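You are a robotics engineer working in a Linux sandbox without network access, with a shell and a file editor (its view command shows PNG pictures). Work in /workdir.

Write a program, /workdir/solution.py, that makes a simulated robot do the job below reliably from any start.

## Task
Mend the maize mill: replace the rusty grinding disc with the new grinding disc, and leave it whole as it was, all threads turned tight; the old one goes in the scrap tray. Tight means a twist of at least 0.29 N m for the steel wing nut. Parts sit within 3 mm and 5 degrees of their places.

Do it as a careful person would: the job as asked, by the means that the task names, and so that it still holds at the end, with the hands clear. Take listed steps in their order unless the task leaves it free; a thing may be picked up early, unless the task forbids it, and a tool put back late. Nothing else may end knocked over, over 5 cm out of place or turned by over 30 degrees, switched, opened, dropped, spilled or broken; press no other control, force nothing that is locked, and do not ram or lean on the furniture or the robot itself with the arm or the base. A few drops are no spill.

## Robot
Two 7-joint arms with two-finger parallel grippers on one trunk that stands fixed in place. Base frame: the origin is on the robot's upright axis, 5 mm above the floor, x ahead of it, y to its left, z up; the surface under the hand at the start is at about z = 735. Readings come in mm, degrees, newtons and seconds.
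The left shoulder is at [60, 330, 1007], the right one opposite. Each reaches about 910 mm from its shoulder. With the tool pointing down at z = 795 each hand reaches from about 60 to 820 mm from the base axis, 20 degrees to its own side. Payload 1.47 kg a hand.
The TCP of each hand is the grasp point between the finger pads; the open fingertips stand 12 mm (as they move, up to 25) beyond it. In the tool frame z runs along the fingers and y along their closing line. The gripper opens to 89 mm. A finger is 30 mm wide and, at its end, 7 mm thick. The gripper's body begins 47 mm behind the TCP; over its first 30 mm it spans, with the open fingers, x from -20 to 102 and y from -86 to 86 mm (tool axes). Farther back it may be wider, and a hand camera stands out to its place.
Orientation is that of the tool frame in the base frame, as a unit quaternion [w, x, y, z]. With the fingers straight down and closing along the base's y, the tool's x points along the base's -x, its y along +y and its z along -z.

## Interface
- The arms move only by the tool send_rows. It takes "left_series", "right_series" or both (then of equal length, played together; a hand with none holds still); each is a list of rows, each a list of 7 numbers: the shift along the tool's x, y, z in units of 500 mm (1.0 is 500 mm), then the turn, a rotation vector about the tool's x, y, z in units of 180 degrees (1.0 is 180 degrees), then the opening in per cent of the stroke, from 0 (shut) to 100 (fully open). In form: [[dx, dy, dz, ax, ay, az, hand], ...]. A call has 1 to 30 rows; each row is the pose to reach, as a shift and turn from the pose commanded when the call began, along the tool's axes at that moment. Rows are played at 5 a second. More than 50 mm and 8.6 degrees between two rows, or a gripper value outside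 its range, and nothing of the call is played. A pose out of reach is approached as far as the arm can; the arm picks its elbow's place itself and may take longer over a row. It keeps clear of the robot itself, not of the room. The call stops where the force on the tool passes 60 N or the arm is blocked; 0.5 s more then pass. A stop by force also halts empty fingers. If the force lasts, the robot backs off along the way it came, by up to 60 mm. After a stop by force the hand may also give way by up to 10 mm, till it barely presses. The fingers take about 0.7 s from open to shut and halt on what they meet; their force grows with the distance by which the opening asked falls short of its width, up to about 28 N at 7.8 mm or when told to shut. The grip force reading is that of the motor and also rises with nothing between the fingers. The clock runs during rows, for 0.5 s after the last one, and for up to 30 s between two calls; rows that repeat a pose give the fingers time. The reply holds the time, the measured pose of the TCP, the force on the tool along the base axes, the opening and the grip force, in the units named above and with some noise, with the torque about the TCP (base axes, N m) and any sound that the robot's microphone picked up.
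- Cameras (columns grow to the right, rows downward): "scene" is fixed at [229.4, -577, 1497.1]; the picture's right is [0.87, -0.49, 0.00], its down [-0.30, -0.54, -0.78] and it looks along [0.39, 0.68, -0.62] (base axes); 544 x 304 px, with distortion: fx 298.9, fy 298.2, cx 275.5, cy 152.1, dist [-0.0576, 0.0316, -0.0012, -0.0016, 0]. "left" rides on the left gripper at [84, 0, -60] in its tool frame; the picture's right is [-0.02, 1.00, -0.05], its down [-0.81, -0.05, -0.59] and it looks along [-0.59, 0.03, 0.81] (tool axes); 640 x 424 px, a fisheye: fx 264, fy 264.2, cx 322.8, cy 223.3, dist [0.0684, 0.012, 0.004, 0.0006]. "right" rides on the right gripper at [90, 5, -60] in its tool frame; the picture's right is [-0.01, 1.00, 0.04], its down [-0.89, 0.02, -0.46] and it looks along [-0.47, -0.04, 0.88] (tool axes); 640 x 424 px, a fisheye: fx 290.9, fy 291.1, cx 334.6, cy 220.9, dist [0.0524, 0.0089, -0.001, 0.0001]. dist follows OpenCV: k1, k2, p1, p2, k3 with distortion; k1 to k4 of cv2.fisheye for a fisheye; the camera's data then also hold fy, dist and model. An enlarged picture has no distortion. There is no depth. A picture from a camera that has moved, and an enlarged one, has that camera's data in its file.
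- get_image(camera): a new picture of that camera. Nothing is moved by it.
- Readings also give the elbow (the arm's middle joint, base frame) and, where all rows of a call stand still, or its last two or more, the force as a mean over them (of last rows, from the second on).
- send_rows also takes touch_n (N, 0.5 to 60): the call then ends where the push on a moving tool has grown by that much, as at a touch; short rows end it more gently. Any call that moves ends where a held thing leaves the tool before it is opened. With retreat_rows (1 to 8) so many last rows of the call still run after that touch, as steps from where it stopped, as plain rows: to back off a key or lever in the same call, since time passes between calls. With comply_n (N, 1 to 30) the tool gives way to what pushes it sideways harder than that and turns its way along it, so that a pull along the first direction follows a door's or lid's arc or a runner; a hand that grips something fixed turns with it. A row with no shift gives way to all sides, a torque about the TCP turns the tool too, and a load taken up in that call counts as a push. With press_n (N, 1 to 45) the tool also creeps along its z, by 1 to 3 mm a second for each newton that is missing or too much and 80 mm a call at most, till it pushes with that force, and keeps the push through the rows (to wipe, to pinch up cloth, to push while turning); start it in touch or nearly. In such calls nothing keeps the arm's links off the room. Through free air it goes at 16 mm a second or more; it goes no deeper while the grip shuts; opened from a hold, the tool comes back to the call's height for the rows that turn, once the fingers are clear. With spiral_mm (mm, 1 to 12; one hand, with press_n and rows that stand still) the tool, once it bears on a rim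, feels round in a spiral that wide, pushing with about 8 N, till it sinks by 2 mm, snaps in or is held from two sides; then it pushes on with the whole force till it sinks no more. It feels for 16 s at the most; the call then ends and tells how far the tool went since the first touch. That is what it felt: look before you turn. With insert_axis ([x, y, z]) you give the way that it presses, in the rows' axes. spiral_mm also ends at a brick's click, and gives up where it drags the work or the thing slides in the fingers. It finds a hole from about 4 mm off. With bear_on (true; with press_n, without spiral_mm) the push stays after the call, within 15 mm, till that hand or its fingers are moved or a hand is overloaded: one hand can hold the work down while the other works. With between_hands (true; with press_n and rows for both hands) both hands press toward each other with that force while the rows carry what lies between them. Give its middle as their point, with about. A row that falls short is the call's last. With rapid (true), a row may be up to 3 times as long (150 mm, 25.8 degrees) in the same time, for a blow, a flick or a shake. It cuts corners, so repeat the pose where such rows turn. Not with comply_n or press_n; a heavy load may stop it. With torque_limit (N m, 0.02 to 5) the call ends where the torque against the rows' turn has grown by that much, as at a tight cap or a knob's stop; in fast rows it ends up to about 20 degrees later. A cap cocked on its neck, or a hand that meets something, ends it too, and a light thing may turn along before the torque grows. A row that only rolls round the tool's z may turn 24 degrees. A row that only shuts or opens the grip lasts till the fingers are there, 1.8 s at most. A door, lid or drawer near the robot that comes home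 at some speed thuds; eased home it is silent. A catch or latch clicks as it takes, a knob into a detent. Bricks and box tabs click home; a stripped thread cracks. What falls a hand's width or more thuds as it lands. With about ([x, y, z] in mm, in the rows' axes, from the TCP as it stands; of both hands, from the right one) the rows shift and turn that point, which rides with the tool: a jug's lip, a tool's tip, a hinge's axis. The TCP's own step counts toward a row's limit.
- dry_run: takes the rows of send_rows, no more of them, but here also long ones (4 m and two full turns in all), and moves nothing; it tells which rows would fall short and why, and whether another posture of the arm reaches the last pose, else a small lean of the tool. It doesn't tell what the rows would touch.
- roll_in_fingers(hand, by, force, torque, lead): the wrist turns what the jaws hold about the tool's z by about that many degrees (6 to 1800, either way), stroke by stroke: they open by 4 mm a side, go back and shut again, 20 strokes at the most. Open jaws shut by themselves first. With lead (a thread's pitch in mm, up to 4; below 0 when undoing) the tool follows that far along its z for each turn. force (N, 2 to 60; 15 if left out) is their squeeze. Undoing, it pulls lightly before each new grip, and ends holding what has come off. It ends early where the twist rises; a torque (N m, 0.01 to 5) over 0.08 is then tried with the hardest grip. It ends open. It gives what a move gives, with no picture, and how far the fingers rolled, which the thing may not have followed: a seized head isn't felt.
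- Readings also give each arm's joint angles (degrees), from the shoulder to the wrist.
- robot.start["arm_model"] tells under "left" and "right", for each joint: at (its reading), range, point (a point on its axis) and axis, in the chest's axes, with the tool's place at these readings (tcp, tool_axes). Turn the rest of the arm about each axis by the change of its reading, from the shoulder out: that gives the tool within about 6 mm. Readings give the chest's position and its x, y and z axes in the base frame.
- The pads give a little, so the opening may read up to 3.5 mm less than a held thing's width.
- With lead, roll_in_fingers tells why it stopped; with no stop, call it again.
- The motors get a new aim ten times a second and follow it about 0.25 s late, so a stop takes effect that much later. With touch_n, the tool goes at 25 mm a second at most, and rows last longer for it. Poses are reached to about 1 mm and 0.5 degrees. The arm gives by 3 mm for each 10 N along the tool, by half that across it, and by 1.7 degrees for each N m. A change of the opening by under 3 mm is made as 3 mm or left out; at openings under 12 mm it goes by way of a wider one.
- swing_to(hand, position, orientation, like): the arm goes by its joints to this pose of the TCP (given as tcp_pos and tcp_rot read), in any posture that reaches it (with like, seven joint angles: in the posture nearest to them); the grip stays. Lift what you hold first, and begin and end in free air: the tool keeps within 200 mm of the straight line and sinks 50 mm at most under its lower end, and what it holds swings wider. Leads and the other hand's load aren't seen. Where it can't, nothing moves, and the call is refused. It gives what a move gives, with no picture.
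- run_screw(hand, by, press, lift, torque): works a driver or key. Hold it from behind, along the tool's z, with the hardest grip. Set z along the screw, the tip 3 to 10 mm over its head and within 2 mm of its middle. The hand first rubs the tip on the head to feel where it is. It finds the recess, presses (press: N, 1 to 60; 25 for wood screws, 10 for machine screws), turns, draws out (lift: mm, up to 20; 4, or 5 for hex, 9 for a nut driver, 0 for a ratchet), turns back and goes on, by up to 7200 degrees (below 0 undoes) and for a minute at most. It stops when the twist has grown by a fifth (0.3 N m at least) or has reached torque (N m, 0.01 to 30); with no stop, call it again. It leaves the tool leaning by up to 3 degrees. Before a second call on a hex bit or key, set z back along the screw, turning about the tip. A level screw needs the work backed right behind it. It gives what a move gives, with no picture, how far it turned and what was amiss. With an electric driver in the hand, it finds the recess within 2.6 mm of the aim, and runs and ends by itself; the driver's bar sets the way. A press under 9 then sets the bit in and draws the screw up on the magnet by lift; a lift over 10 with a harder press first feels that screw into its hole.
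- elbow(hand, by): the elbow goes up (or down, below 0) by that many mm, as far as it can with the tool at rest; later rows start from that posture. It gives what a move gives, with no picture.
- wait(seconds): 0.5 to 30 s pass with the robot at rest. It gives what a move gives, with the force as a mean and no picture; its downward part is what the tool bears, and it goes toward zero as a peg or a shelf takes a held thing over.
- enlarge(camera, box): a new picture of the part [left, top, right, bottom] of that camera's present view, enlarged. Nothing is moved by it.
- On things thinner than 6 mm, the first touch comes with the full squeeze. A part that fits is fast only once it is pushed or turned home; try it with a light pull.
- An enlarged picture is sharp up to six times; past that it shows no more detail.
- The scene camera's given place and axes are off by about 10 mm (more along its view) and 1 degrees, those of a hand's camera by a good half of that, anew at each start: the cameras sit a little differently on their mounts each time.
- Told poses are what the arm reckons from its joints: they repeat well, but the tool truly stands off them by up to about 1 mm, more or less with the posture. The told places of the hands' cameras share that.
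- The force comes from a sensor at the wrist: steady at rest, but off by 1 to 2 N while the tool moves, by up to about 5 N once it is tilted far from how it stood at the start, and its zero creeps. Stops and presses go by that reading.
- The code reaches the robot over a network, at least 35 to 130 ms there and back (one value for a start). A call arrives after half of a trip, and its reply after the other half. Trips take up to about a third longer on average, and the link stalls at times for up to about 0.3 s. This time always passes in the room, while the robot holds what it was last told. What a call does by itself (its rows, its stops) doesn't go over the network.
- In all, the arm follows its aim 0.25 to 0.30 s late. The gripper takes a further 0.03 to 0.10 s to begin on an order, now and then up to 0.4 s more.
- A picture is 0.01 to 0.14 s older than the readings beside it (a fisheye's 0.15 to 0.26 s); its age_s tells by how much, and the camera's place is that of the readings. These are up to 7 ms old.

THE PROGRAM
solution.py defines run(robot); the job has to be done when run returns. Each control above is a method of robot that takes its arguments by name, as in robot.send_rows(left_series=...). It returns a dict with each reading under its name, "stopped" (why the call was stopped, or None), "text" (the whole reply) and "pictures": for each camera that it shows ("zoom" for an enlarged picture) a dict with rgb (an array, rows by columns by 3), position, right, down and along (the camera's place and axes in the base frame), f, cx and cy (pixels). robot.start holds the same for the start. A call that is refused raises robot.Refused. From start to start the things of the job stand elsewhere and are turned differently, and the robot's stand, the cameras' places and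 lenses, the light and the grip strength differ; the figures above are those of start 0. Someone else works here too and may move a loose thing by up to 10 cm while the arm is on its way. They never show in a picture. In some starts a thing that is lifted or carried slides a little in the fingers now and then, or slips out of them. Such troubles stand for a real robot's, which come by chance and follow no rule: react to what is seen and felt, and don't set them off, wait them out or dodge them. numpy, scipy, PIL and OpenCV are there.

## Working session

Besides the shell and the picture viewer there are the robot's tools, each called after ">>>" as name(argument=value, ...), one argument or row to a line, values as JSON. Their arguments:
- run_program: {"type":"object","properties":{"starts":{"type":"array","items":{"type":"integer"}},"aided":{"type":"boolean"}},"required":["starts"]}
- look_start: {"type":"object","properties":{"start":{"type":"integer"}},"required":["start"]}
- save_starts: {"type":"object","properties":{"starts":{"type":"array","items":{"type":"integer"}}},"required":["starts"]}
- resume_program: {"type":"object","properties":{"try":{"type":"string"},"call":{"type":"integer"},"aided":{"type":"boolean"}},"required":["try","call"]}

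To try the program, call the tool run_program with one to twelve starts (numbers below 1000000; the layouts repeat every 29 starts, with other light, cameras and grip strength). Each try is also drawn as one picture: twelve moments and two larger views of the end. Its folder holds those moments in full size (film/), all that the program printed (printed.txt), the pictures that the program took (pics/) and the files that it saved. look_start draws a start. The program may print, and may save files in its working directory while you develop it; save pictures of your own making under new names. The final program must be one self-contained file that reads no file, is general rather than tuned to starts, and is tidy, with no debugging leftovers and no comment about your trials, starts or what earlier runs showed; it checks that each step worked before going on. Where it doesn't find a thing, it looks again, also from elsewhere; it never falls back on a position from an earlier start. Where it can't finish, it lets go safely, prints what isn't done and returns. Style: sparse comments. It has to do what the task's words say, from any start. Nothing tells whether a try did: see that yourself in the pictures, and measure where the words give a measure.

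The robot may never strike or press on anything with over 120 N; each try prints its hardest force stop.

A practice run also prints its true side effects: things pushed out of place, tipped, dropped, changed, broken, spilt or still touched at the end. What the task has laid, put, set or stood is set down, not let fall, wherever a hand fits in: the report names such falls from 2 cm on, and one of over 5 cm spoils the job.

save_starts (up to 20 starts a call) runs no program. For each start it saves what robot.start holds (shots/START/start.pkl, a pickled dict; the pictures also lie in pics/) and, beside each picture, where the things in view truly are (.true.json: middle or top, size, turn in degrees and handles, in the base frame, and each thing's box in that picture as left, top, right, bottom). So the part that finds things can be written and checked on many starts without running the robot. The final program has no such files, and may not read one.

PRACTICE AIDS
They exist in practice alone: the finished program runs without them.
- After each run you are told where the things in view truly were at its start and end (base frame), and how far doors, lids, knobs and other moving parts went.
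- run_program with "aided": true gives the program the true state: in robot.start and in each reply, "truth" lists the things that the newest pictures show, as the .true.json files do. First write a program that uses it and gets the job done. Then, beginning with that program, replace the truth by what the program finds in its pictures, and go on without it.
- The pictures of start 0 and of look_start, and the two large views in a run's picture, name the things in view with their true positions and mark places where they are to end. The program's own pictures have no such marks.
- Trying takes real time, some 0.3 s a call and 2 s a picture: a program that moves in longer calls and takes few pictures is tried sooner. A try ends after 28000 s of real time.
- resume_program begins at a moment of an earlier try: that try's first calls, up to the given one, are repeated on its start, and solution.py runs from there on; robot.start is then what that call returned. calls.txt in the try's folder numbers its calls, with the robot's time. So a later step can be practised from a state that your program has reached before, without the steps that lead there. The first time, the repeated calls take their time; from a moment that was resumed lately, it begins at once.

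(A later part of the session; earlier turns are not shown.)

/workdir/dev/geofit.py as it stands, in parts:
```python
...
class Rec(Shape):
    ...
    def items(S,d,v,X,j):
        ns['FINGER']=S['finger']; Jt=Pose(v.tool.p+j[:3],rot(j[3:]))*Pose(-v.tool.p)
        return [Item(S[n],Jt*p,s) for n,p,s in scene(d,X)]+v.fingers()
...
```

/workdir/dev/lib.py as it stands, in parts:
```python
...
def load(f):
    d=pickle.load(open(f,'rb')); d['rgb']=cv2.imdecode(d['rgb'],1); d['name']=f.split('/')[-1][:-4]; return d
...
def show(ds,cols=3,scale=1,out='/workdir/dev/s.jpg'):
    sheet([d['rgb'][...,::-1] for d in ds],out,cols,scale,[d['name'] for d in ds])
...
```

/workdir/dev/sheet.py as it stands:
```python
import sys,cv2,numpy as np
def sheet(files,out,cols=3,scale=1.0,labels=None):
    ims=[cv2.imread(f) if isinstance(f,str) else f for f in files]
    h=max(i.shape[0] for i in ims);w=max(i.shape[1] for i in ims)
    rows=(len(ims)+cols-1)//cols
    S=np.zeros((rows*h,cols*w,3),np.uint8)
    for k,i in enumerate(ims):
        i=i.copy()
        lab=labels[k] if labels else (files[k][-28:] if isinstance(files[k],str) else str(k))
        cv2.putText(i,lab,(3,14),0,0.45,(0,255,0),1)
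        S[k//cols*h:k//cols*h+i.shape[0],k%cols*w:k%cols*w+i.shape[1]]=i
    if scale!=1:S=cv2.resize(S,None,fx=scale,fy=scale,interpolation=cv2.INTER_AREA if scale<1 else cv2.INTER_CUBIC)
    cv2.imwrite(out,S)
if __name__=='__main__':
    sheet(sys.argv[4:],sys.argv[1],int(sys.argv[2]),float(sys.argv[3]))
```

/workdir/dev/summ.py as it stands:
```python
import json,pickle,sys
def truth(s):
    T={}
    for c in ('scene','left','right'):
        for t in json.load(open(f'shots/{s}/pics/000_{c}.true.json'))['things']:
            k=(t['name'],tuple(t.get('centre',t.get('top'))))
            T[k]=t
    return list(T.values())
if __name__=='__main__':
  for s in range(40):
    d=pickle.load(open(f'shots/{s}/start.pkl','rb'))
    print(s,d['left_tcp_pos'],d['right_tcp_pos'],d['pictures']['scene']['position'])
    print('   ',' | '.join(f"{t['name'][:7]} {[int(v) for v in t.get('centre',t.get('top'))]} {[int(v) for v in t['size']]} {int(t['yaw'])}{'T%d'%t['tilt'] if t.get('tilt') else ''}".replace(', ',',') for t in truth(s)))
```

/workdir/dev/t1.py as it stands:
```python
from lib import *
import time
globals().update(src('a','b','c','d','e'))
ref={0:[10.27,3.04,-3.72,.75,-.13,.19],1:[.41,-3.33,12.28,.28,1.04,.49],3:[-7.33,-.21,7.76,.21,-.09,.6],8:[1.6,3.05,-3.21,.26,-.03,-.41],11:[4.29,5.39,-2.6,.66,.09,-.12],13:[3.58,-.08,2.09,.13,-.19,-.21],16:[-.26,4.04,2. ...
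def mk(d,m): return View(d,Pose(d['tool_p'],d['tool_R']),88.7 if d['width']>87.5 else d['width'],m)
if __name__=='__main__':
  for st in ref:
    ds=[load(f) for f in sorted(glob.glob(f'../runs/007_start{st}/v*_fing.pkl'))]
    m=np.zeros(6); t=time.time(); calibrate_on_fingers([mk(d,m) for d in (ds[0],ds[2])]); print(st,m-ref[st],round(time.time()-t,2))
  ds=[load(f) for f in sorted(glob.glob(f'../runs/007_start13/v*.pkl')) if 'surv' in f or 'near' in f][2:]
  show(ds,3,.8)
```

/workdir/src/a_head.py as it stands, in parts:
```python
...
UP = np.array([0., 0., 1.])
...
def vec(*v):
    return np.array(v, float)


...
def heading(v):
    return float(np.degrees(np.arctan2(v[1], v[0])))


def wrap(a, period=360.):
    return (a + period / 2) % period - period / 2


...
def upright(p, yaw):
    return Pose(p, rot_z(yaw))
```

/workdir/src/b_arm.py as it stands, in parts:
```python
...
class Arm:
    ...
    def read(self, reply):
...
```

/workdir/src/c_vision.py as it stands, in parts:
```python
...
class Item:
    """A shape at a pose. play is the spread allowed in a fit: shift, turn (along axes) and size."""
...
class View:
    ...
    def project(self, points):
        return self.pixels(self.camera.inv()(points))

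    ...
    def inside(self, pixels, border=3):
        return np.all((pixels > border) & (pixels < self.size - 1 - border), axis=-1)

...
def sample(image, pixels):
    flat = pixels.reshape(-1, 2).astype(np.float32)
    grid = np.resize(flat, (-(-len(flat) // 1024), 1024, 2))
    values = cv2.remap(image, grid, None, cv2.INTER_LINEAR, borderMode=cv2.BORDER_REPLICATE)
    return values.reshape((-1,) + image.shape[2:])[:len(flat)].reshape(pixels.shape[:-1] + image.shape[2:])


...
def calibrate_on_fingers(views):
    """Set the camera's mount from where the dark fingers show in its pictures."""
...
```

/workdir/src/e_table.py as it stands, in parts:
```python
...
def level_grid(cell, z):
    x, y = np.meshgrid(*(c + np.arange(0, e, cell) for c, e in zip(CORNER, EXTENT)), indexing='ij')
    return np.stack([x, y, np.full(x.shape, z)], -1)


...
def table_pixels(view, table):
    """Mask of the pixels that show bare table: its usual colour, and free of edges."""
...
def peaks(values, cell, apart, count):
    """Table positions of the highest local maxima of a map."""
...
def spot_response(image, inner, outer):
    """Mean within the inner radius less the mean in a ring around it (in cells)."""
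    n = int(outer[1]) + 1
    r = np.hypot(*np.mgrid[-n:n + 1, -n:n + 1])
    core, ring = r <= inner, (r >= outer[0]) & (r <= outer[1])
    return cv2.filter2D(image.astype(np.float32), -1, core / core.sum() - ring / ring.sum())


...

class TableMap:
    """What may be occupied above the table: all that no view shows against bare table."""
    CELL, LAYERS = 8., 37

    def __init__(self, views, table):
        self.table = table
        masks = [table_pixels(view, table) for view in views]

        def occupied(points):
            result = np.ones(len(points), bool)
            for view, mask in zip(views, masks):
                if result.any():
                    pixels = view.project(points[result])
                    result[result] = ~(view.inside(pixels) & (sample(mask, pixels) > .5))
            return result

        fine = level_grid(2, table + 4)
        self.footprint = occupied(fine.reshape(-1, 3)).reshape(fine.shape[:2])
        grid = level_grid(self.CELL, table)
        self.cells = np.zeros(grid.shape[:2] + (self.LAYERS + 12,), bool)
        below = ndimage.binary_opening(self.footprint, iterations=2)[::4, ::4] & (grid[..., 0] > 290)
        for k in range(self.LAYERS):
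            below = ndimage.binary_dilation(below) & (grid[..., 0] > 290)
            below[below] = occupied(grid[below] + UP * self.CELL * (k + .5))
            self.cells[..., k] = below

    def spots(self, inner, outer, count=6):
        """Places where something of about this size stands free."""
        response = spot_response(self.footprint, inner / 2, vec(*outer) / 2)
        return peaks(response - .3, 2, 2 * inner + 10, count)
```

View /workdir/dev/s.jpg

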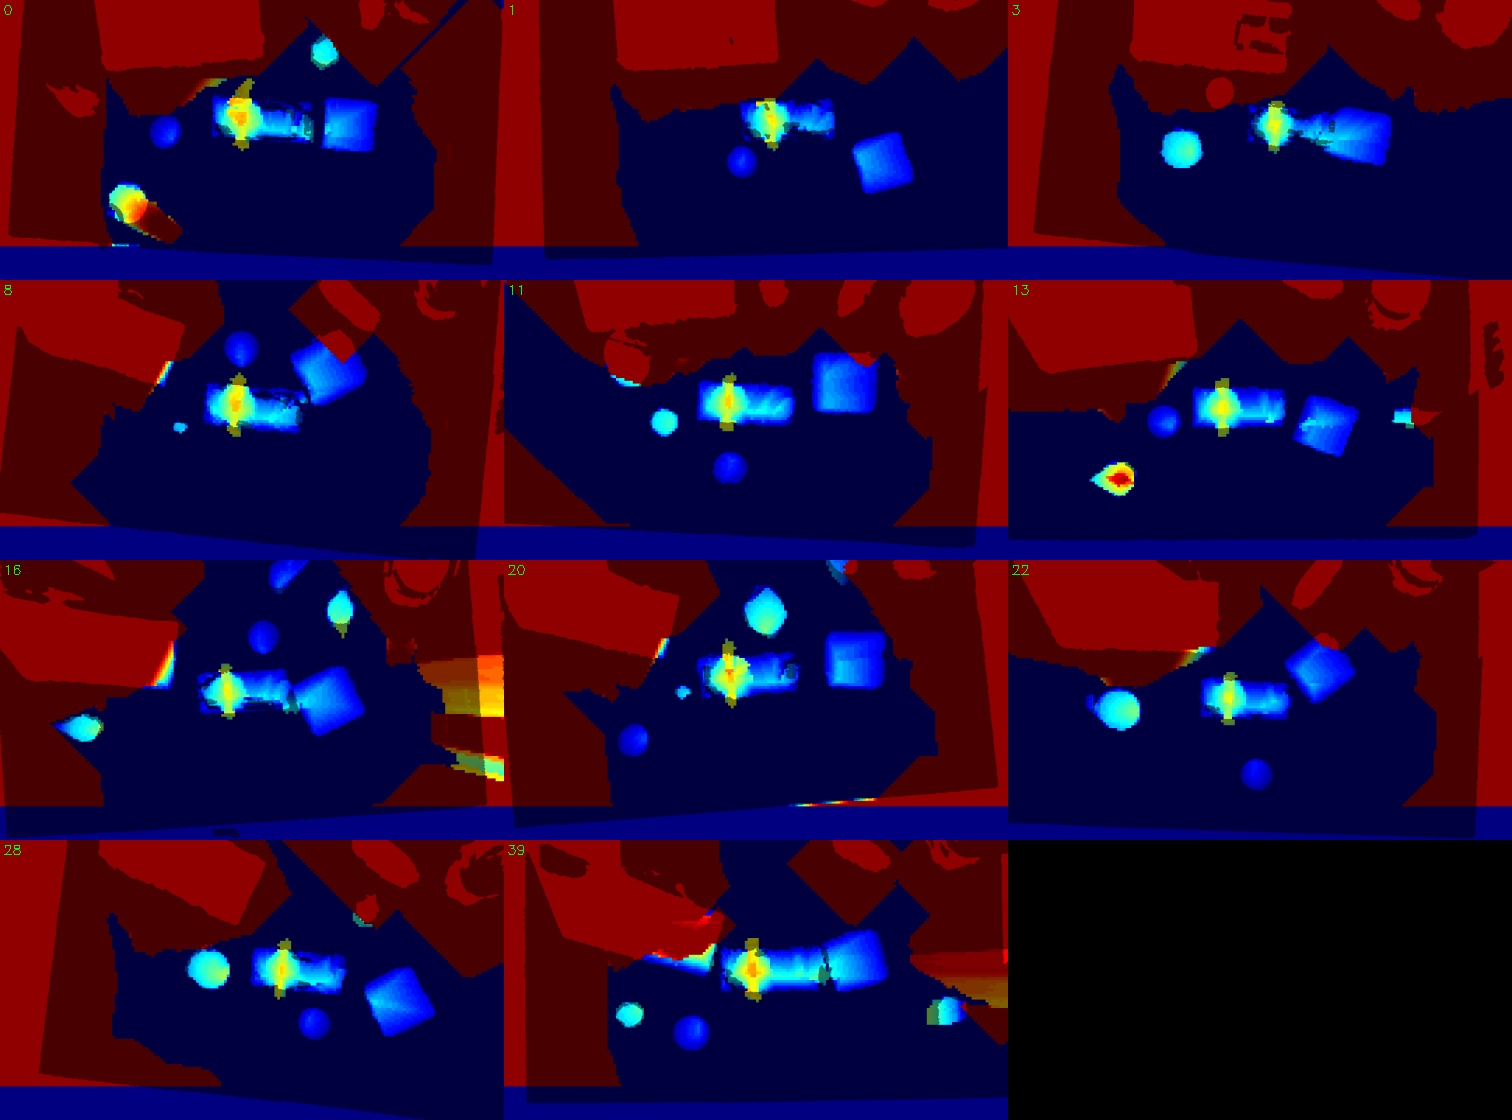

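```bash
cd /workdir/dev && ls ../runs/006_start24/*.pkl | sed 's/.*\///' | tr '\n' ' '; ls ../runs/007_start1/*.pkl | sed 's/.*\///' | tr '\n' ' '; python - <<'E'
from lib import *
ds=[load(f) for f in sorted(glob.glob('../runs/007_start1/v*.pkl'))]
ds=[d for d in ds if 'surv' in d['name'] or 'near' in d['name']]
show([ds[i] for i in (0,2,3,5,6,7,8,9,10)],3,.8)
E
```

```text
v000_full.pkl v001_full.pkl v002_full.pkl v003_full.pkl v004_full.pkl v005_full.pkl v006_fing.pkl v007_fing.pkl v008_heldnut.pkl v009_nut.pkl v010_nut.pkl v011_nut.pkl v012_nut.pkl v013_nut.pkl v014_nut.pkl v015_heldnut.pkl v016_heldbridge.pkl v017_heldbridge.pkl v018_bridge.pkl v019_bridge.pkl v020_bridge.pkl v021_bridge.pkl v022_bridge.pkl v023_bridge.pkl v024_nobridge.pkl v025_nobridge.pkl v026_nobridge.pkl v027_nobridge.pkl v028_nobridge.pkl v029_nobridge.pkl v030_heldcup.pkl v031_cup.pkl v032_cup.pkl v033_cup.pkl v034_nocup.pkl v035_nocup.pkl v036_nocup.pkl v037_nocup.pkl v038_nocup.pkl v039_nocup.pkl v040_helddisc.pkl v041_rusty.pkl v042_rusty.pkl v043_rusty.pkl v044_bare.pkl v045_bare.pkl v046_bare.pkl v047_bare.pkl v048_bare.pkl v049_bare.pkl v050_new.pkl v051_new.pkl v052_new.pkl truth.pkl v000_survey.pkl v001_survey.pkl v002_survey.pkl v003_survey.pkl v004_survey.pkl v005_survey.pkl v006_survey.pkl v007_survey.pkl v008_full.pkl v009_near.pkl v010_full.pkl v011_full.pkl v012_near.pkl v013_full.pkl v014_full.pkl v015_near.pkl v016_fing.pkl v017_fing.pkl v018_fing.pkl v019_fing.pkl 
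```

View /workdir/dev/s.jpg

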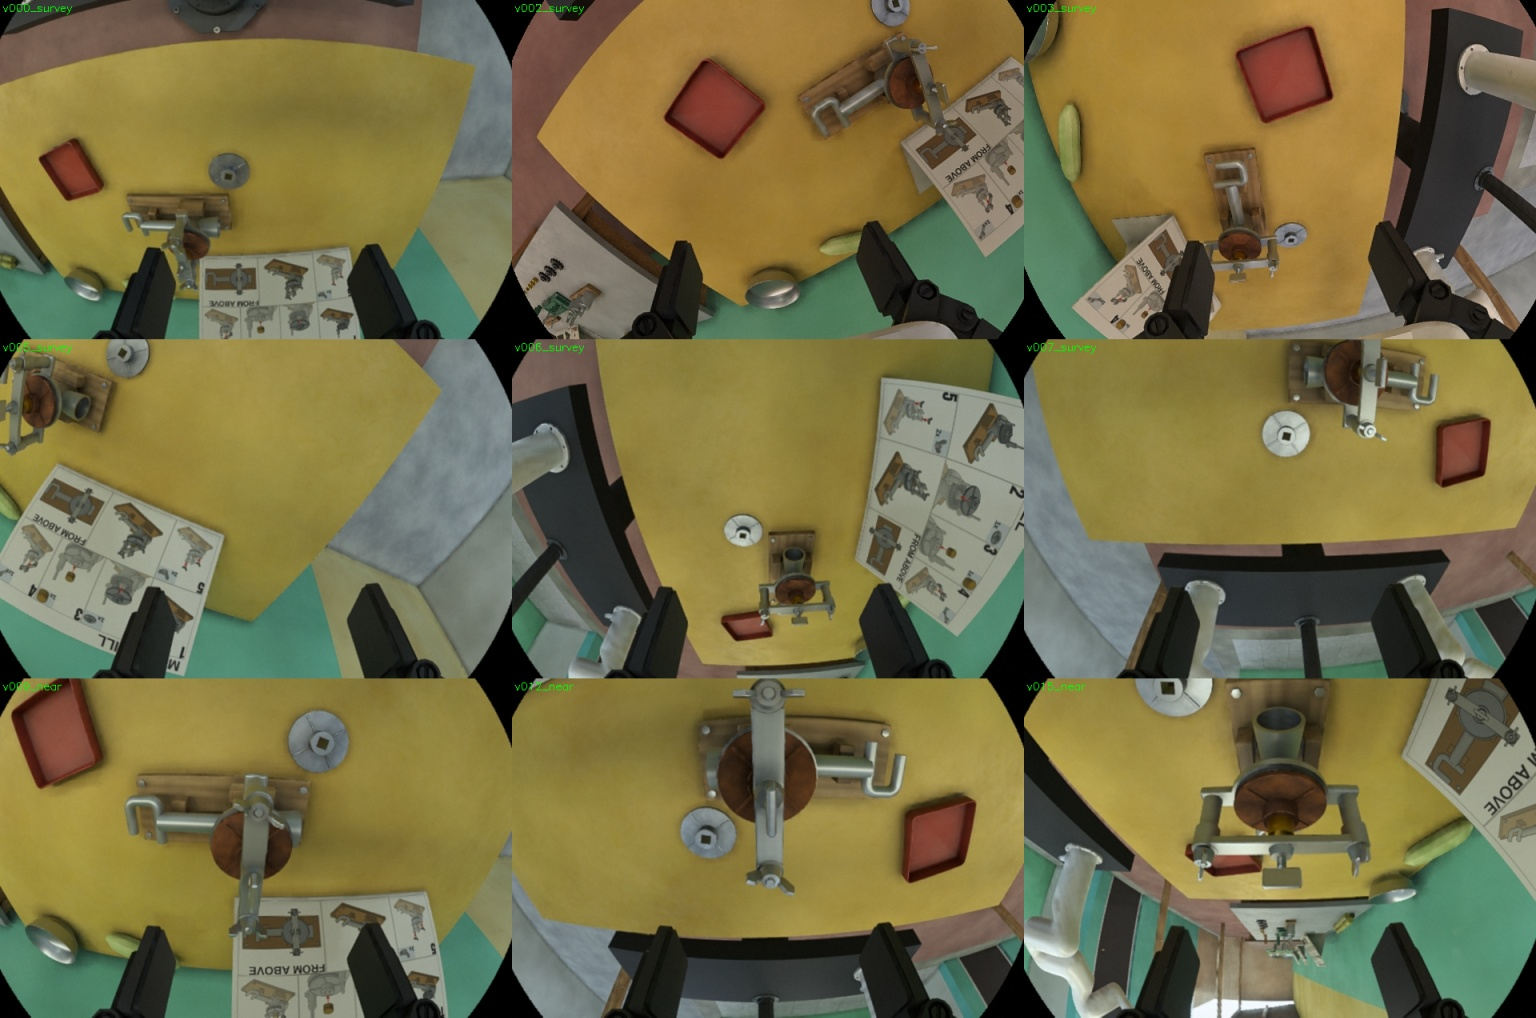

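```bash
cd /workdir && python - <<'E'
import re
p='src/e_table.py'; s=open(p).read()
i=s.index('class TableMap')
s=s[:i]+'''class TableMap:
    """What may be occupied above the table: all that no view shows against bare table."""
    CELL, LAYERS = 8., 38

    def __init__(self, views, table):
        self.table, self.views = table, views
        self.masks = [table_pixels(view, table) for view in views]
        self.footprint = self.occupied(level_grid(2, table + 4))
        grid = level_grid(self.CELL, table)
        below = ndimage.binary_opening(self.footprint, iterations=2)[::4, ::4] & (grid[..., 0] > 290)
        overhang = ndimage.binary_dilation(below, iterations=3)
        self.cells = np.zeros(grid.shape[:2] + (self.LAYERS + 14,), bool)
        for k in range(self.LAYERS):
            below = ndimage.binary_dilation(below) & overhang
            below[below] = self.occupied(grid[below] + UP * self.CELL * (k + .5))
            self.cells[..., k] = below

    def occupied(self, points):
        result = np.ones(points.shape[:-1], bool)
        for view, mask in zip(self.views, self.masks):
            if result.any():
                pixels = view.project(points[result])
                result[result] = ~(view.inside(pixels) & (sample(mask, pixels) > .5))
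        return result

    def spots(self, height, inner, outer, count=4):
        """Places where something of about this size stands free at this height."""
        response = spot_response(self.occupied(level_grid(2, self.table + height)), inner / 2, vec(*outer) / 2)
        return peaks(response - .3, 2, 2 * inner + 10, count)
'''
open(p,'w').write(s)
E
cat > dev/t3.py <<'E'
from t1 import *
import os; os.chdir('/workdir')
from summ import truth
ims=[];ms=[]
for st in ref:
    fs=sorted(glob.glob(f'runs/007_start{st}/v*.pkl')); mt={'left':np.zeros(6),'right':np.zeros(6)}
    D=[load(f) for f in fs]
    fg=[d for d in D if 'fing' in d['name']]
    V=[mk(d,mt[d['side']]) for d in D if 'surv' in d['name']]
    calibrate_on_fingers([V[1],V[2],V[3]]); calibrate_on_fingers([V[0],V[5],mk(fg[0],mt['left']),mk(fg[2],mt['left'])])
    m0=mt['left']-ref[st]
    T=truth(st); g=lambda n:[t for t in T if n in t['name']]; tz=g('new')[0]['foot_top_z'][0]; ru=g('rusty')[0]
    t0=time.time(); M=TableMap(V,738); c=M.spots(105,42,(62,72)); t1=time.time()
    res=[]
    for p in c:
        it=fit([Item(WHOLE_MILL,upright([*p,738],0),1,[15,15,8,0,0,8,.05])],V,(16,10,6,4)); res.append(it)
    it=max(res,key=lambda i:i.score); t2=time.time()
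    print(st,'cand',[round(float(np.linalg.norm(p-ru['centre'][:2]))) for p in c],[round(i.score,2) for i in res],'err',it.pose.p-[*ru['centre'][:2],tz],'s %.3f'%it.scale,'%.1f %.1f'%(t1-t0,t2-t1))
    Z=[mk(d,mt['left']) for d in D if 'full' in d['name']]+[mk(d,mt['left']) for d in fg[:3]]
    fit([it],Z,(6,3,2,1.5),calibrate=True)
    print('    fine',round(it.score,2),it.pose.p-[*ru['centre'][:2],tz],'yaw %.2f'%wrap(it.pose.yaw-g('bridge')[0]['yaw']-90,180),'s %.3f %.3f'%(it.scale,(ru['foot_top_z'][0]-tz)/111.85),'mount',m0,mt['left']-ref[st],'%.1f'%(time.time()-t2))
    H=(M.cells*np.arange(1,M.cells.shape[2]+1)).max(2); im=cv2.applyColorMap(cv2.resize((H*6.7).astype(np.uint8),None,fx=4,fy=4,interpolation=0),cv2.COLORMAP_JET); im[~M.footprint]//=2
    ims.append(cv2.resize(im[::-1,::-1],None,fx=.6,fy=.6,interpolation=cv2.INTER_AREA))
sheet(ims,'dev/s.jpg',3,1,[str(s) for s in ref])
print(D[0]['right'],D[0]['position'],D[8]['right'],D[8]['f'],D[8]['cx'])
E
cd dev && time python t3.py
```

```text
0 cand [411, 454, 291, 6] [0.23, 0.15, 0.21, 0.46] err [ 0.08 -0.67 -2.79] s 1.067 0.6 1.8
    fine 0.59 [ 0.41  0.4  -0.66] yaw -0.53 s 1.066 1.064 mount [ 0.01  0.23 -0.1  -0.05 -0.07  0.19] [ 0.35  0.11 -0.7   0.02 -0.    0.05] 0.6
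1 cand [12, 396, 655, 248] [0.46, 0.18, 0.1, 0.26] err [ 0.97 -3.33 -6.65] s 1.004 0.6 1.8
    fine 0.62 [0.15 0.86 3.29] yaw -0.49 s 0.984 0.992 mount [-0.23  0.05  0.44 -0.11  0.02  0.08] [-0.98 -0.06  1.16  0.13 -0.12 -0.05] 0.6
3 cand [273, 12, 676, 561] [0.22, 0.49, 0.24, 0.14] err [ 0.69 -0.32  0.16] s 0.932 0.6 1.8
    fine 0.63 [0.41 0.13 0.83] yaw 0.00 s 0.936 0.939 mount [-0.14 -0.3  -0.05 -0.21 -0.01 -0.04] [ 0.3  -0.11 -0.39 -0.07 -0.14 -0.04] 0.6
8 cand [6, 390, 458, 636] [0.48, 0.07, 0.09, 0.13] err [-2.06 -2.43 -4.17] s 1.046 0.6 1.8
    fine 0.61 [-2.22 -0.25  3.92] yaw 0.20 s 1.035 1.046 mount [ 0.17 -0.03  1.56 -0.12 -0.23  0.11] [-0.43 -0.65  1.04  0.06 -0.22 -0.47] 0.6
11 cand [303, 8, 433, 189] [0.19, 0.45, 0.09, 0.15] err [ 1.54 -0.53 -2.78] s 1.002 0.6 1.9
    fine 0.62 [ 0.71  0.15 -0.51] yaw -0.28 s 1.002 1.001 mount [ 0.28 -0.44 -0.31 -0.27  0.12  0.15] [ 0.09  0.25  0.15 -0.07  0.    0.39] 0.6
13 cand [371, 13, 375, 529] [0.23, 0.44, 0.1, 0.22] err [ 0.56  0.77 -3.97] s 0.963 0.6 1.9
    fine 0.62 [-0.51  0.63  3.12] yaw 0.74 s 0.970 0.983 mount [-0.04 -0.93  1.62 -0.53 -0.21 -0.27] [-0.54 -0.71  0.79 -0.07 -0.08 -0.49] 0.7
16 cand [11, 393, 395, 454] [0.55, 0.23, 0.07, 0.15] err [-0.06 -0.67 -2.93] s 0.952 0.6 1.8
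    fine 0.67 [-0.13  0.21  1.8 ] yaw -0.05 s 0.945 0.957 mount [-0.2  -0.24  0.25 -0.16  0.18 -0.04] [-0.1  -0.33  0.16  0.04 -0.07 -0.2 ] 0.7
20 cand [192, 14, 559, 359] [0.2, 0.51, 0.23, 0.14] err [ 0.49 -0.81  0.1 ] s 1.028 0.6 1.8
    fine 0.67 [0.43 0.47 2.14] yaw 0.33 s 1.029 1.037 mount [ 0.12 -0.02 -0.4  -0.18 -0.04  0.07] [-0.04 -0.73 -0.6  -0.04 -0.05 -0.38] 0.6
22 cand [12, 287, 591, 627] [0.43, 0.19, 0.21, 0.16] err [ 0.1   0.72 -5.92] s 0.935 0.6 1.9
    fine 0.65 [-0.66  0.49 -2.89] yaw -0.28 s 0.933 0.930 mount [-0.14 -0.16 -1.06 -0.15  0.51  0.02] [-0.04  0.73  0.01  0.04  0.2   0.36] 0.6
28 cand [190, 15, 275, 457] [0.16, 0.41, 0.21, 0.12] err [ 0.65  0.13 -0.75] s 0.966 0.6 2.0
    fine 0.57 [-0.32  0.32  3.22] yaw -0.37 s 0.967 0.983 mount [-0.25 -0.88  1.07 -0.3   0.02 -0.39] [-0.12 -0.43  1.15 -0.03 -0.24 -0.3 ] 0.6
39 cand [12, 374, 566, 550] [0.39, 0.06, 0.13, 0.17] err [-2.34  2.11  1.29] s 1.060 0.6 1.9
    fine 0.48 [ 0.98  0.79 -4.09] yaw -0.26 s 1.091 1.082 mount [-1.88  0.26 -1.07  0.44  1.07 -0.38] [-0.25  0.46  0.36  0.24  0.23  0.04] 0.7
[-0.05  0.99 -0.11] [ 309.   235.7 1211. ] [-0.14  0.99 -0.1 ] 662.6 269.2
real	0m43.569s
user	0m46.827s
sys	0m0.851s
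```

```bash
cd /workdir && cut -c1-210 runs/006_start24/printed.txt | sed -n '1,14p;60,110p'; python - <<'E'
import sys; sys.path.insert(0,'dev')
from lib import *
d=load('runs/007_start1/v008_full.pkl'); print({k:(list(v) if k in('right','position') else v) for k,v in d.items() if k not in('rgb','truth','tool_R','down','along')})
E
```

```text
view [ 570.1    2.5 1012.5] res [-0.1  0.5 -0.1] [ 0.    0.   -0.11] w 88.8 f [0.  0.  0.1] m [0. 0. 0.] q4,7 73.3 -153.0 None [] time_s: 2.6
view [ 570.     2.2 1012.1] res [-0.2  0.2 -0.5] [0. 0. 0.] w 88.8 f [-0.1  0.1 -0.1] m [-0.01 -0.02  0.  ] q4,7 73.0 -67.4 None [] time_s: 6.1
view [ 569.7  -37.4 1004.7] res [0. 0. 0.] [0. 0. 0.] w 88.8 f [ 0.2 -0.2  0.3] m [0.03 0.02 0.02] q4,7 21.6 -58.4 None ['left hand out of reach, approached as far as the arm can: row 3 (row 3: the arm is stret
view [ 570.3    2.8 1012.6] res [0.1 0.8 0. ] [0.23 0.11 0.  ] w 88.8 f [-0.1  0.   0. ] m [ 0.01 -0.02  0.  ] q4,7 72.3 19.9 None [] time_s: 11.7
view [ 570.4    2.9 1012.7] res [0.2 0.9 0.1] [ 0.32 -0.16 -0.16] w 88.8 f [ 0.  -0.2  0.1] m [0.03 0.01 0.  ] q4,7 71.9 105.0 None [] time_s: 15.2
view [570.   80.7 998.7] res [-0.2   1.27  0.51] [0.2  0.13 0.13] w 88.8 f [0.  0.8 0. ] m [-0.09  0.    0.01] q4,7 103.5 77.6 None [] time_s: 17.4
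at nut [500.3   1.7 929. ] res [-0.21  0.92 -0.23] [0.11 0.   0.03] w 54.0 f [ 0.2 -0.2  0. ] m [0.03 0.02 0.01] q4,7 101.4 -149.3 None [] time_s: 29.4
stroke [501.    1.6 930.4] res [0.49 0.82 0.54] [ 0.46 -0.23  0.03] w 52.4 f [0.1 0.  0. ] m [0.03 0.02 0.  ] q4,7 101.1 -149.2 None [] time_s: 34.1
stroke [500.    1.1 930.4] res [-0.51  0.32 -0.09] [ 0.11  0.   -0.43] w 52.4 f [ 0.2 -0.1 -0.2] m [0.03 0.03 0.  ] q4,7 101.3 -149.1 None [] time_s: 38.8
stroke [500.6   1.8 931.5] res [0.09 1.02 0.38] [ 0.12 -0.11 -0.2 ] w 51.6 f [ 0.2 -0.2  0. ] m [0.03 0.03 0.  ] q4,7 101.3 -149.4 None [] time_s: 43.6
stroke [500.7   1.7 932. ] res [0.19 0.92 0.25] [ 0.12 -0.11  0.03] w 52.0 f [-0.1 -0.4 -0.3] m [ 0.07 -0.02  0.  ] q4,7 101.2 -149.0 None [] time_s: 48.9
stroke [500.2   1.2 932.6] res [-0.31  0.42  0.23] [-0.    0.11 -0.31] w 52.4 f [ 0.1 -0.1 -0.1] m [0.03 0.01 0.01] q4,7 101.1 -149.4 None [] time_s: 54.0
stroke [500.4   1.7 932.6] res [-0.11  0.92 -0.4 ] [ 0.46 -0.23 -0.2 ] w 51.6 f [ 0.  -0.7  0.2] m [0.1  0.01 0.01] q4,7 101.2 -148.3 None [] time_s: 59.1
stroke [500.3   0.9 933.4] res [-0.21  0.12 -0.24] [ 0.23 -0.11 -0.31] w 52.0 f [ 0.4 -0.3 -0.2] m [0.04 0.05 0.01] q4,7 101.0 -148.6 None [] time_s: 64.2
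lift [ 568.9    1.6 1004.1] res [-1.3  -0.4   0.05] [-0.    0.34 -0.43] w 6.0 f [ 0.1 -0.4 -2.8] m [0.07 0.01 0.  ] q4,7 73.1 15.8 None ['stops so far: 3, the hardest at 235 N'] time_s: 247.0
set [399.4 300.  805.7] res [0. 0. 0.] [0. 0. 0.] w 6.0 f [-0.1 -0.2 -2.4] m [ 0.04 -0.01  0.01] q4,7 154.4 -10.3 stopped in row 7 (left hand): the force on the tool changed by as much as was asked; the command
view [400.5 300.  877.7] res [0.5 0.  0.1] [0.08 0.24 0.32] w 88.8 f [-0.3 -0.3 -0.1] m [ 0.06 -0.05  0.01] q4,7 147.4 62.3 None ['stops so far: 3, the hardest at 235 N'] time_s: 259.3
view [400.9 377.5 863.5] res [0.9  0.07 0.31] [0.18 0.61 0.06] w 88.8 f [-0.1  0.4 -0.2] m [-0.06 -0.03  0.02] q4,7 140.6 39.9 None ['stops so far: 3, the hardest at 235 N'] time_s: 261.4
view [400.8 299.2 877.6] res [ 0.8 -0.8  0. ] [ 0.11 -0.    0.11] w 88.8 f [-0.1 -0.2  0. ] m [ 0.05 -0.03  0.01] q4,7 148.7 -19.9 None ['stops so far: 3, the hardest at 235 N'] time_s: 265.7
view [400.6 299.2 877.6] res [ 0.6 -0.8  0. ] [0.24 0.41 0.16] w 88.8 f [ 0.  -0.2 -0.1] m [ 0.04 -0.01  0.  ] q4,7 149.4 -100.0 None ['stops so far: 3, the hardest at 235 N'] time_s: 269.2
view [400.5 222.1 862.8] res [ 0.5  -0.47 -0.39] [0.23 0.15 0.05] w 88.8 f [ 0.2 -0.8  0.3] m [0.1  0.01 0.02] q4,7 135.9 -56.0 None ['stops so far: 3, the hardest at 235 N'] time_s: 271.3
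view [400.9 299.6 877.2] res [ 0.9 -0.4 -0.4] [ 0.23  0.11 -0.11] w 88.8 f [ 0.  -0.4 -0.3] m [ 0.07 -0.01  0.  ] q4,7 146.0 -134.0 None ['stops so far: 3, the hardest at 235 N'] time_s: 276.2
view [ 572.     1.3 1001. ] res [ 1.8 -0.7 -1.6] [0.23 0.11 0.  ] w 88.8 f [ 0.  -0.4 -0.2] m [ 0.07 -0.02  0.  ] q4,7 72.1 -126.6 None ['stops so far: 3, the hardest at 235 N'] time_s: 280.2
view [ 572.4    2.1 1000.7] res [ 2.2  0.1 -1.9] [0.   0.32 0.  ] w 88.8 f [ 0.  -0.6 -0.1] m [ 0.09 -0.01  0.  ] q4,7 72.4 -39.0 None ['stops so far: 3, the hardest at 235 N'] time_s: 283.6
view [572.   -7.3 999.2] res [0. 0. 0.] [0. 0. 0.] w 88.8 f [-0.1 -0.4  0. ] m [ 0.07 -0.02  0.01] q4,7 64.0 -29.8 None ['left hand out of reach, approached as far as the arm can: row 1 (row 1: joint 1 at its e
view [ 570.9    2.7 1002.8] res [0.7 0.7 0.2] [ 0.11 -0.34  0.23] w 88.8 f [0.1 0.  0. ] m [ 0.01 -0.01  0.01] q4,7 72.2 58.1 None ['stops so far: 3, the hardest at 235 N'] time_s: 289.9
view [ 570.4    2.5 1002.3] res [ 0.2  0.5 -0.3] [-0.16 -0.49  0.16] w 88.8 f [ 0.2 -0.4  0. ] m [0.07 0.02 0.01] q4,7 73.9 143.6 None ['stops so far: 3, the hardest at 235 N'] time_s: 293.4
view [570.7  80.1 988. ] res [ 0.5   0.67 -0.19] [-0.08 -0.26  0.25] w 88.8 f [-0.1  0.4 -0.2] m [-0.05 -0.03  0.01] q4,7 107.7 128.5 None ['stops so far: 3, the hardest at 235 N'] time_s: 295.4
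at cup [571.1   2.8 899. ] res [0.9  0.8  0.05] [ 0.16 -0.16  0.08] w 45.2 f [ 0.  -0.5 -0.2] m [ 0.09 -0.02  0.01] q4,7 83.1 -24.1 None ['stops so far: 3, the hardest at 235 N'] time_s: 306.7
grip [570.6   2.9 898.8] res [ 0.4   0.9  -0.15] [ 0.16 -0.16  0.08] w 24.4 f [-0.6 -0.4 -0.2] m [ 0.06 -0.01  0.01] q4,7 83.3 -24.0 None ['stops so far: 3, the hardest at 235 N'] time_s: 308.0
lift [570.8   2.6 919.2] res [0.6  0.6  0.25] [ 0.16 -0.16  0.08] w 24.4 f [-0.1 -0.3 -0.7] m [ 0.05 -0.02  0.01] q4,7 81.5 -24.7 None ['stops so far: 3, the hardest at 235 N'] time_s: 309.5
lift [571.1   2.3 968.6] res [ 0.9   0.3  -0.35] [ 0.16 -0.16  0.08] w 24.4 f [-0.1 -0.3 -0.7] m [ 0.06 -0.02  0.01] q4,7 75.9 -26.7 None ['stops so far: 3, the hardest at 235 N'] time_s: 311.0
set [400.4 190.  761.2] res [0. 0. 0.] [0. 0. 0.] w 24.4 f [-0.1 -0.5  0.5] m [ 0.08 -0.04  0.02] q4,7 142.9 -14.3 stopped in row 10 (left hand): the force on the tool changed by as much as was asked; the comma
view [400.2 190.1 811.6] res [0.2 0.1 0. ] [ 0.16 -0.    0.16] w 88.8 f [-0.4 -0.5  0. ] m [ 0.09 -0.07  0.01] q4,7 142.3 -15.9 None ['stops so far: 3, the hardest at 235 N'] time_s: 320.7
view [400.4 143.9 807.4] res [ 0.4  -0.21  0.27] [ 0.08 -0.15 -0.05] w 88.8 f [ 0.2 -0.9  0.2] m [0.11 0.02 0.03] q4,7 120.1 -2.4 None ['stops so far: 3, the hardest at 235 N'] time_s: 322.8
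view [400.5 190.  811.4] res [ 0.5  0.  -0.2] [-0.11 -0.11 -0.23] w 88.8 f [-0.2 -0.3  0.1] m [ 0.07 -0.05  0.01] q4,7 143.2 70.4 None ['stops so far: 3, the hardest at 235 N'] time_s: 327.0
view [570.8   1.6 986.9] res [ 0.6 -0.4 -0.7] [ 0.32 -0.    0.08] w 88.8 f [-0.2 -0.2  0.1] m [ 0.05 -0.04  0.01] q4,7 75.0 143.2 None ['stops so far: 3, the hardest at 235 N'] time_s: 332.2
view [570.4  70.8 975.7] res [ 0.2  -0.03 -0.2 ] [0.03 0.1  0.05] w 88.8 f [-0.1  0.5 -0.3] m [-0.07 -0.02  0.01] q4,7 108.0 127.5 None ['stops so far: 3, the hardest at 235 N'] time_s: 334.3
view [571.1   2.1 987.2] res [ 0.9  0.1 -0.4] [-0.   -0.23  0.  ] w 88.8 f [ 0.  -0.4 -0.2] m [ 0.07 -0.01  0.01] q4,7 74.4 58.4 None ['stops so far: 3, the hardest at 235 N'] time_s: 338.6
view [571.    1.9 987.5] res [ 0.8 -0.1 -0.1] [-0.   -0.16 -0.16] w 88.8 f [-0.4 -0.4 -0.1] m [ 0.07 -0.06  0.01] q4,7 73.6 -28.4 None ['stops so far: 3, the hardest at 235 N'] time_s: 342.1
view [570.6  -9.1 985.5] res [0. 0. 0.] [0. 0. 0.] w 88.8 f [-0.3 -0.8  0. ] m [ 0.12 -0.04  0.  ] q4,7 65.7 -27.9 None ['left hand out of reach, approached as far as the arm can: row 1 (row 1: joint 1 at its e
view [570.4   2.6 987.6] res [0.2 0.6 0. ] [0.11 0.   0.  ] w 88.8 f [-0.1 -0.1 -0.1] m [ 0.04 -0.04  0.01] q4,7 72.5 -115.4 None ['stops so far: 3, the hardest at 235 N'] time_s: 346.7
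at disc [570.4   2.3 883.6] res [ 0.2  0.3 -0.5] [-0.11 -0.12  0.15] w 49.6 f [-0.2 -0.3  0.2] m [ 0.06 -0.03  0.01] q4,7 85.2 64.7 None ['stops so far: 3, the hardest at 235 N'] time_s: 357.1
grip [570.3   2.2 883.9] res [ 0.1  0.2 -0.2] [-0.11 -0.12  0.03] w 34.8 f [ 0.  -1.1  0. ] m [ 0.17 -0.02  0.01] q4,7 85.2 64.7 None ['stops so far: 3, the hardest at 235 N'] time_s: 358.6
lift [570.1   2.6 919.4] res [-0.1  0.6  0.3] [-0.11 -0.23  0.03] w 34.8 f [ 0.1 -0.3 -4. ] m [0.04 0.   0.01] q4,7 82.6 63.5 None ['stops so far: 3, the hardest at 235 N'] time_s: 360.7
lift [570.3   2.8 969.1] res [0.1 0.8 0. ] [-0.11 -0.12  0.03] w 34.8 f [-0.1 -0.3 -3.9] m [ 0.06 -0.03  0.01] q4,7 77.0 61.4 None ['stops so far: 3, the hardest at 235 N'] time_s: 362.2
set [ 400.2 -100.8  769. ] res [0. 0. 0.] [0. 0. 0.] w 34.8 f [-0.5  0.  -3.3] m [ 0.01 -0.06  0.01] q4,7 104.8 91.6 stopped in row 13 (left hand): the force on the tool changed by as much as was asked; the com
view [399.9 -99.1 842. ] res [-0.1  0.9 -0.6] [-0.11  0.34 -0.23] w 88.8 f [-0.2 -0.2 -0.1] m [ 0.05 -0.04  0.01] q4,7 103.6 87.4 None ['stops so far: 3, the hardest at 235 N'] time_s: 391.8
view [400.1 -99.5 842. ] res [ 0.1  0.5 -0.6] [ 0.08  0.24 -0.16] w 88.8 f [-0.1 -0.3 -0.1] m [ 0.05 -0.02  0.01] q4,7 102.6 0.9 None ['stops so far: 3, the hardest at 235 N'] time_s: 395.3
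view [ 400.4 -105.3  841.4] res [0. 0. 0.] [0. 0. 0.] w 88.8 f [-0.2 -0.4  0. ] m [ 0.07 -0.03  0.01] q4,7 98.0 1.9 None ['left hand out of reach, approached as far as the arm can: row 1 (row 1: joint 1 at its 
view [569.2   3.5 987.2] res [-1.   1.5 -0.4] [-0.11  0.    0.23] w 88.8 f [-0.3 -0.3 -0.2] m [ 0.05 -0.05  0.02] q4,7 73.4 -115.3 None ['stops so far: 3, the hardest at 235 N'] time_s: 401.0
view [569.5   3.4 987.1] res [-0.7  1.4 -0.5] [-0.08 -0.24  0.16] w 88.8 f [-0.3 -0.2  0. ] m [ 0.04 -0.04  0.01] q4,7 74.1 -27.5 None ['stops so far: 3, the hardest at 235 N'] time_s: 404.5
view [569.9  -8.2 985.2] res [0. 0. 0.] [0. 0. 0.] w 88.8 f [-0.1 -0.3 -0.1] m [0.07 0.   0.01] q4,7 65.9 -27.5 None ['left hand out of reach, approached as far as the arm can: row 2 (row 2: joint 1 at its end 
view [570.    1.8 987.3] res [-0.2 -0.2 -0.3] [ 0.23  0.34 -0.11] w 88.8 f [-0.2 -0.4 -0.1] m [ 0.06 -0.03  0.01] q4,7 73.2 60.1 None ['stops so far: 3, the hardest at 235 N'] time_s: 409.3
view [570.2   2.2 987.5] res [ 0.   0.2 -0.1] [ 0.24  0.08 -0.08] w 88.8 f [-0.4 -0.3 -0.1] m [ 0.05 -0.06  0.02] q4,7 74.7 145.8 None ['stops so far: 3, the hardest at 235 N'] time_s: 412.8
view [570.1  71.3 976. ] res [-0.1   0.47  0.1 ] [0.1  0.18 0.03] w 88.8 f [-0.3  0.7 -0.2] m [-0.09 -0.04  0.04] q4,7 107.0 134.4 None ['stops so far: 3, the hardest at 235 N'] time_s: 414.9
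view [499.9 194.8 843.4] res [-1.1  0.8  0.8] [0.08 0.24 0.  ] w 88.8 f [-0.3 -0.4  0.3] m [ 0.06 -0.05  0.02] q4,7 121.9 -24.3 None ['stops so far: 3, the hardest at 235 N'] time_s: 423.8
view [501.  194.7 843.1] res [0.  0.7 0.5] [0.23 0.11 0.23] w 88.8 f [-0.2 -0.2 -0.1] m [ 0.04 -0.03  0.01] q4,7 122.2 64.3 None ['stops so far: 3, the hardest at 235 N'] time_s: 427.3
view [500.5 194.7 843.3] res [-0.5  0.7  0.7] [ 0.51 -0.03 -0.  ] w 88.8 f [-0.2 -0.3  0. ] m [ 0.06 -0.04  0.01] q4,7 124.5 175.1 None ['stops so far: 3, the hardest at 235 N'] time_s: 431.4
{'position': [np.float64(517.9), np.float64(2.3), np.float64(1094.0)], 'right': [np.float64(-0.0969), np.float64(0.9952), np.float64(0.0117)], 'f': 668.1, 'cx': 332.7, 'cy': 269.2, 'age_s': 0.231, 'tool_p': array([ 609.3,   14.2, 1030.3]), 'width': 88.8, 'side': 'left', 'keys': ['stopped', 'text', '2.31 times; it has an f, cx and cy of its own', 'truth', 'pictures'], 'name': 'v008_full'}
```

```bash
cd /workdir && cat > dev/t4.py <<'E'
from t1 import *
import os; os.chdir('/workdir')
from summ import truth
print([t for t in truth(0) if 'nut' in t['name'] or 'scrap' in t['name']][:3])
for st in ref:
    fs=sorted(glob.glob(f'runs/007_start{st}/v*.pkl')); m=np.zeros(6)
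    D=[load(f) for f in fs]; D=[d for d in D if d['side']=='left']
    S=lambda n:[mk(d,m) for d in D if n in d['name']]
    fg,V,Z,N=S('fing'),S('surv'),S('full'),S('near')
    calibrate_on_fingers([V[0],V[1],fg[0],fg[2]]); m0=m.copy()
    T=truth(st); g=lambda n:[t for t in T if n in t['name']]; ru=g('rusty')[0]; nu=[np.array(t['centre']) for t in g('nut')]
    s=np.linalg.norm((nu[0]-nu[-1])[:2])/136; s2=(ru['centre'][2]-g('new')[0]['centre'][2])/111.85; tz=g('new')[0]['centre'][2]-11*s2
    out='%2d s %.3f %.3f'%(st,s,s2)
    for views in (Z+fg[:3],Z+fg[:3]+V+N):
        m[:]=m0; it=Item(WHOLE_MILL,upright([*ru['centre'][:2],tz],heading(nu[0]-nu[-1]) if s>0 else 0),s2,[15,15,8,0,0,8,.05])
        fit([it],views,(6,3,2,1.5,1),calibrate=True)
        out+=' | ds %6.3f dz0 %5.1f dz160 %5.1f'%(it.scale-s2,it.pose.p[2]-tz,it.pose.p[2]-tz+160*(it.scale-s2))
    print(out)
E
cd dev && python t4.py
```

```text
[{'name': 'steel wing nut', 'centre': [584.0, 87.0, 918.0], 'size': [45.0, 20.0, 21.0], 'yaw': -93.0, 'tilt': 0, 'foot_top_z': [908.0, 929.0], 'box': [476, 312, 506, 333]}, {'name': 'steel wing nut', 'centre': [728.0, 78.0, 919.0], 'size': [45.0, 20.0, 21.0], 'yaw': -158.0, 'tilt': 0, 'foot_top_z': [909.0, 930.0]}, {'name': 'scrap', 'top': [636.0, -217.0, 739.0], 'size': [134.0, 134.0], 'yaw': -96.0}]
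 0 s 1.061 1.064 | ds  0.002 dz0  -0.9 dz160  -0.6 | ds -0.001 dz0  -0.5 dz160  -0.6
 1 s 1.000 1.001 | ds -0.018 dz0   4.3 dz160   1.4 | ds -0.009 dz0   2.3 dz160   0.9
 3 s 0.939 0.939 | ds -0.003 dz0   1.2 dz160   0.7 | ds -0.003 dz0   1.0 dz160   0.5
 8 s 1.050 1.055 | ds -0.020 dz0   4.5 dz160   1.2 | ds -0.018 dz0   3.6 dz160   0.7
11 s 1.001 1.001 | ds  0.001 dz0  -0.6 dz160  -0.4 | ds -0.002 dz0   0.3 dz160  -0.0
13 s 0.978 0.983 | ds -0.013 dz0   2.9 dz160   0.7 | ds -0.013 dz0   2.4 dz160   0.3
16 s 0.951 0.948 | ds -0.002 dz0   1.2 dz160   0.8 | ds -0.002 dz0   1.1 dz160   0.7
20 s 1.033 1.037 | ds -0.009 dz0   1.5 dz160   0.2 | ds -0.008 dz0   1.1 dz160  -0.1
22 s 0.920 0.930 | ds  0.004 dz0  -2.8 dz160  -2.2 | ds -0.001 dz0  -1.2 dz160  -1.4
28 s 0.977 0.975 | ds -0.008 dz0   2.9 dz160   1.7 | ds -0.006 dz0   2.5 dz160   1.4
39 s 1.081 1.082 | ds  0.010 dz0  -4.2 dz160  -2.6 | ds -0.005 dz0   0.4 dz160  -0.4
```

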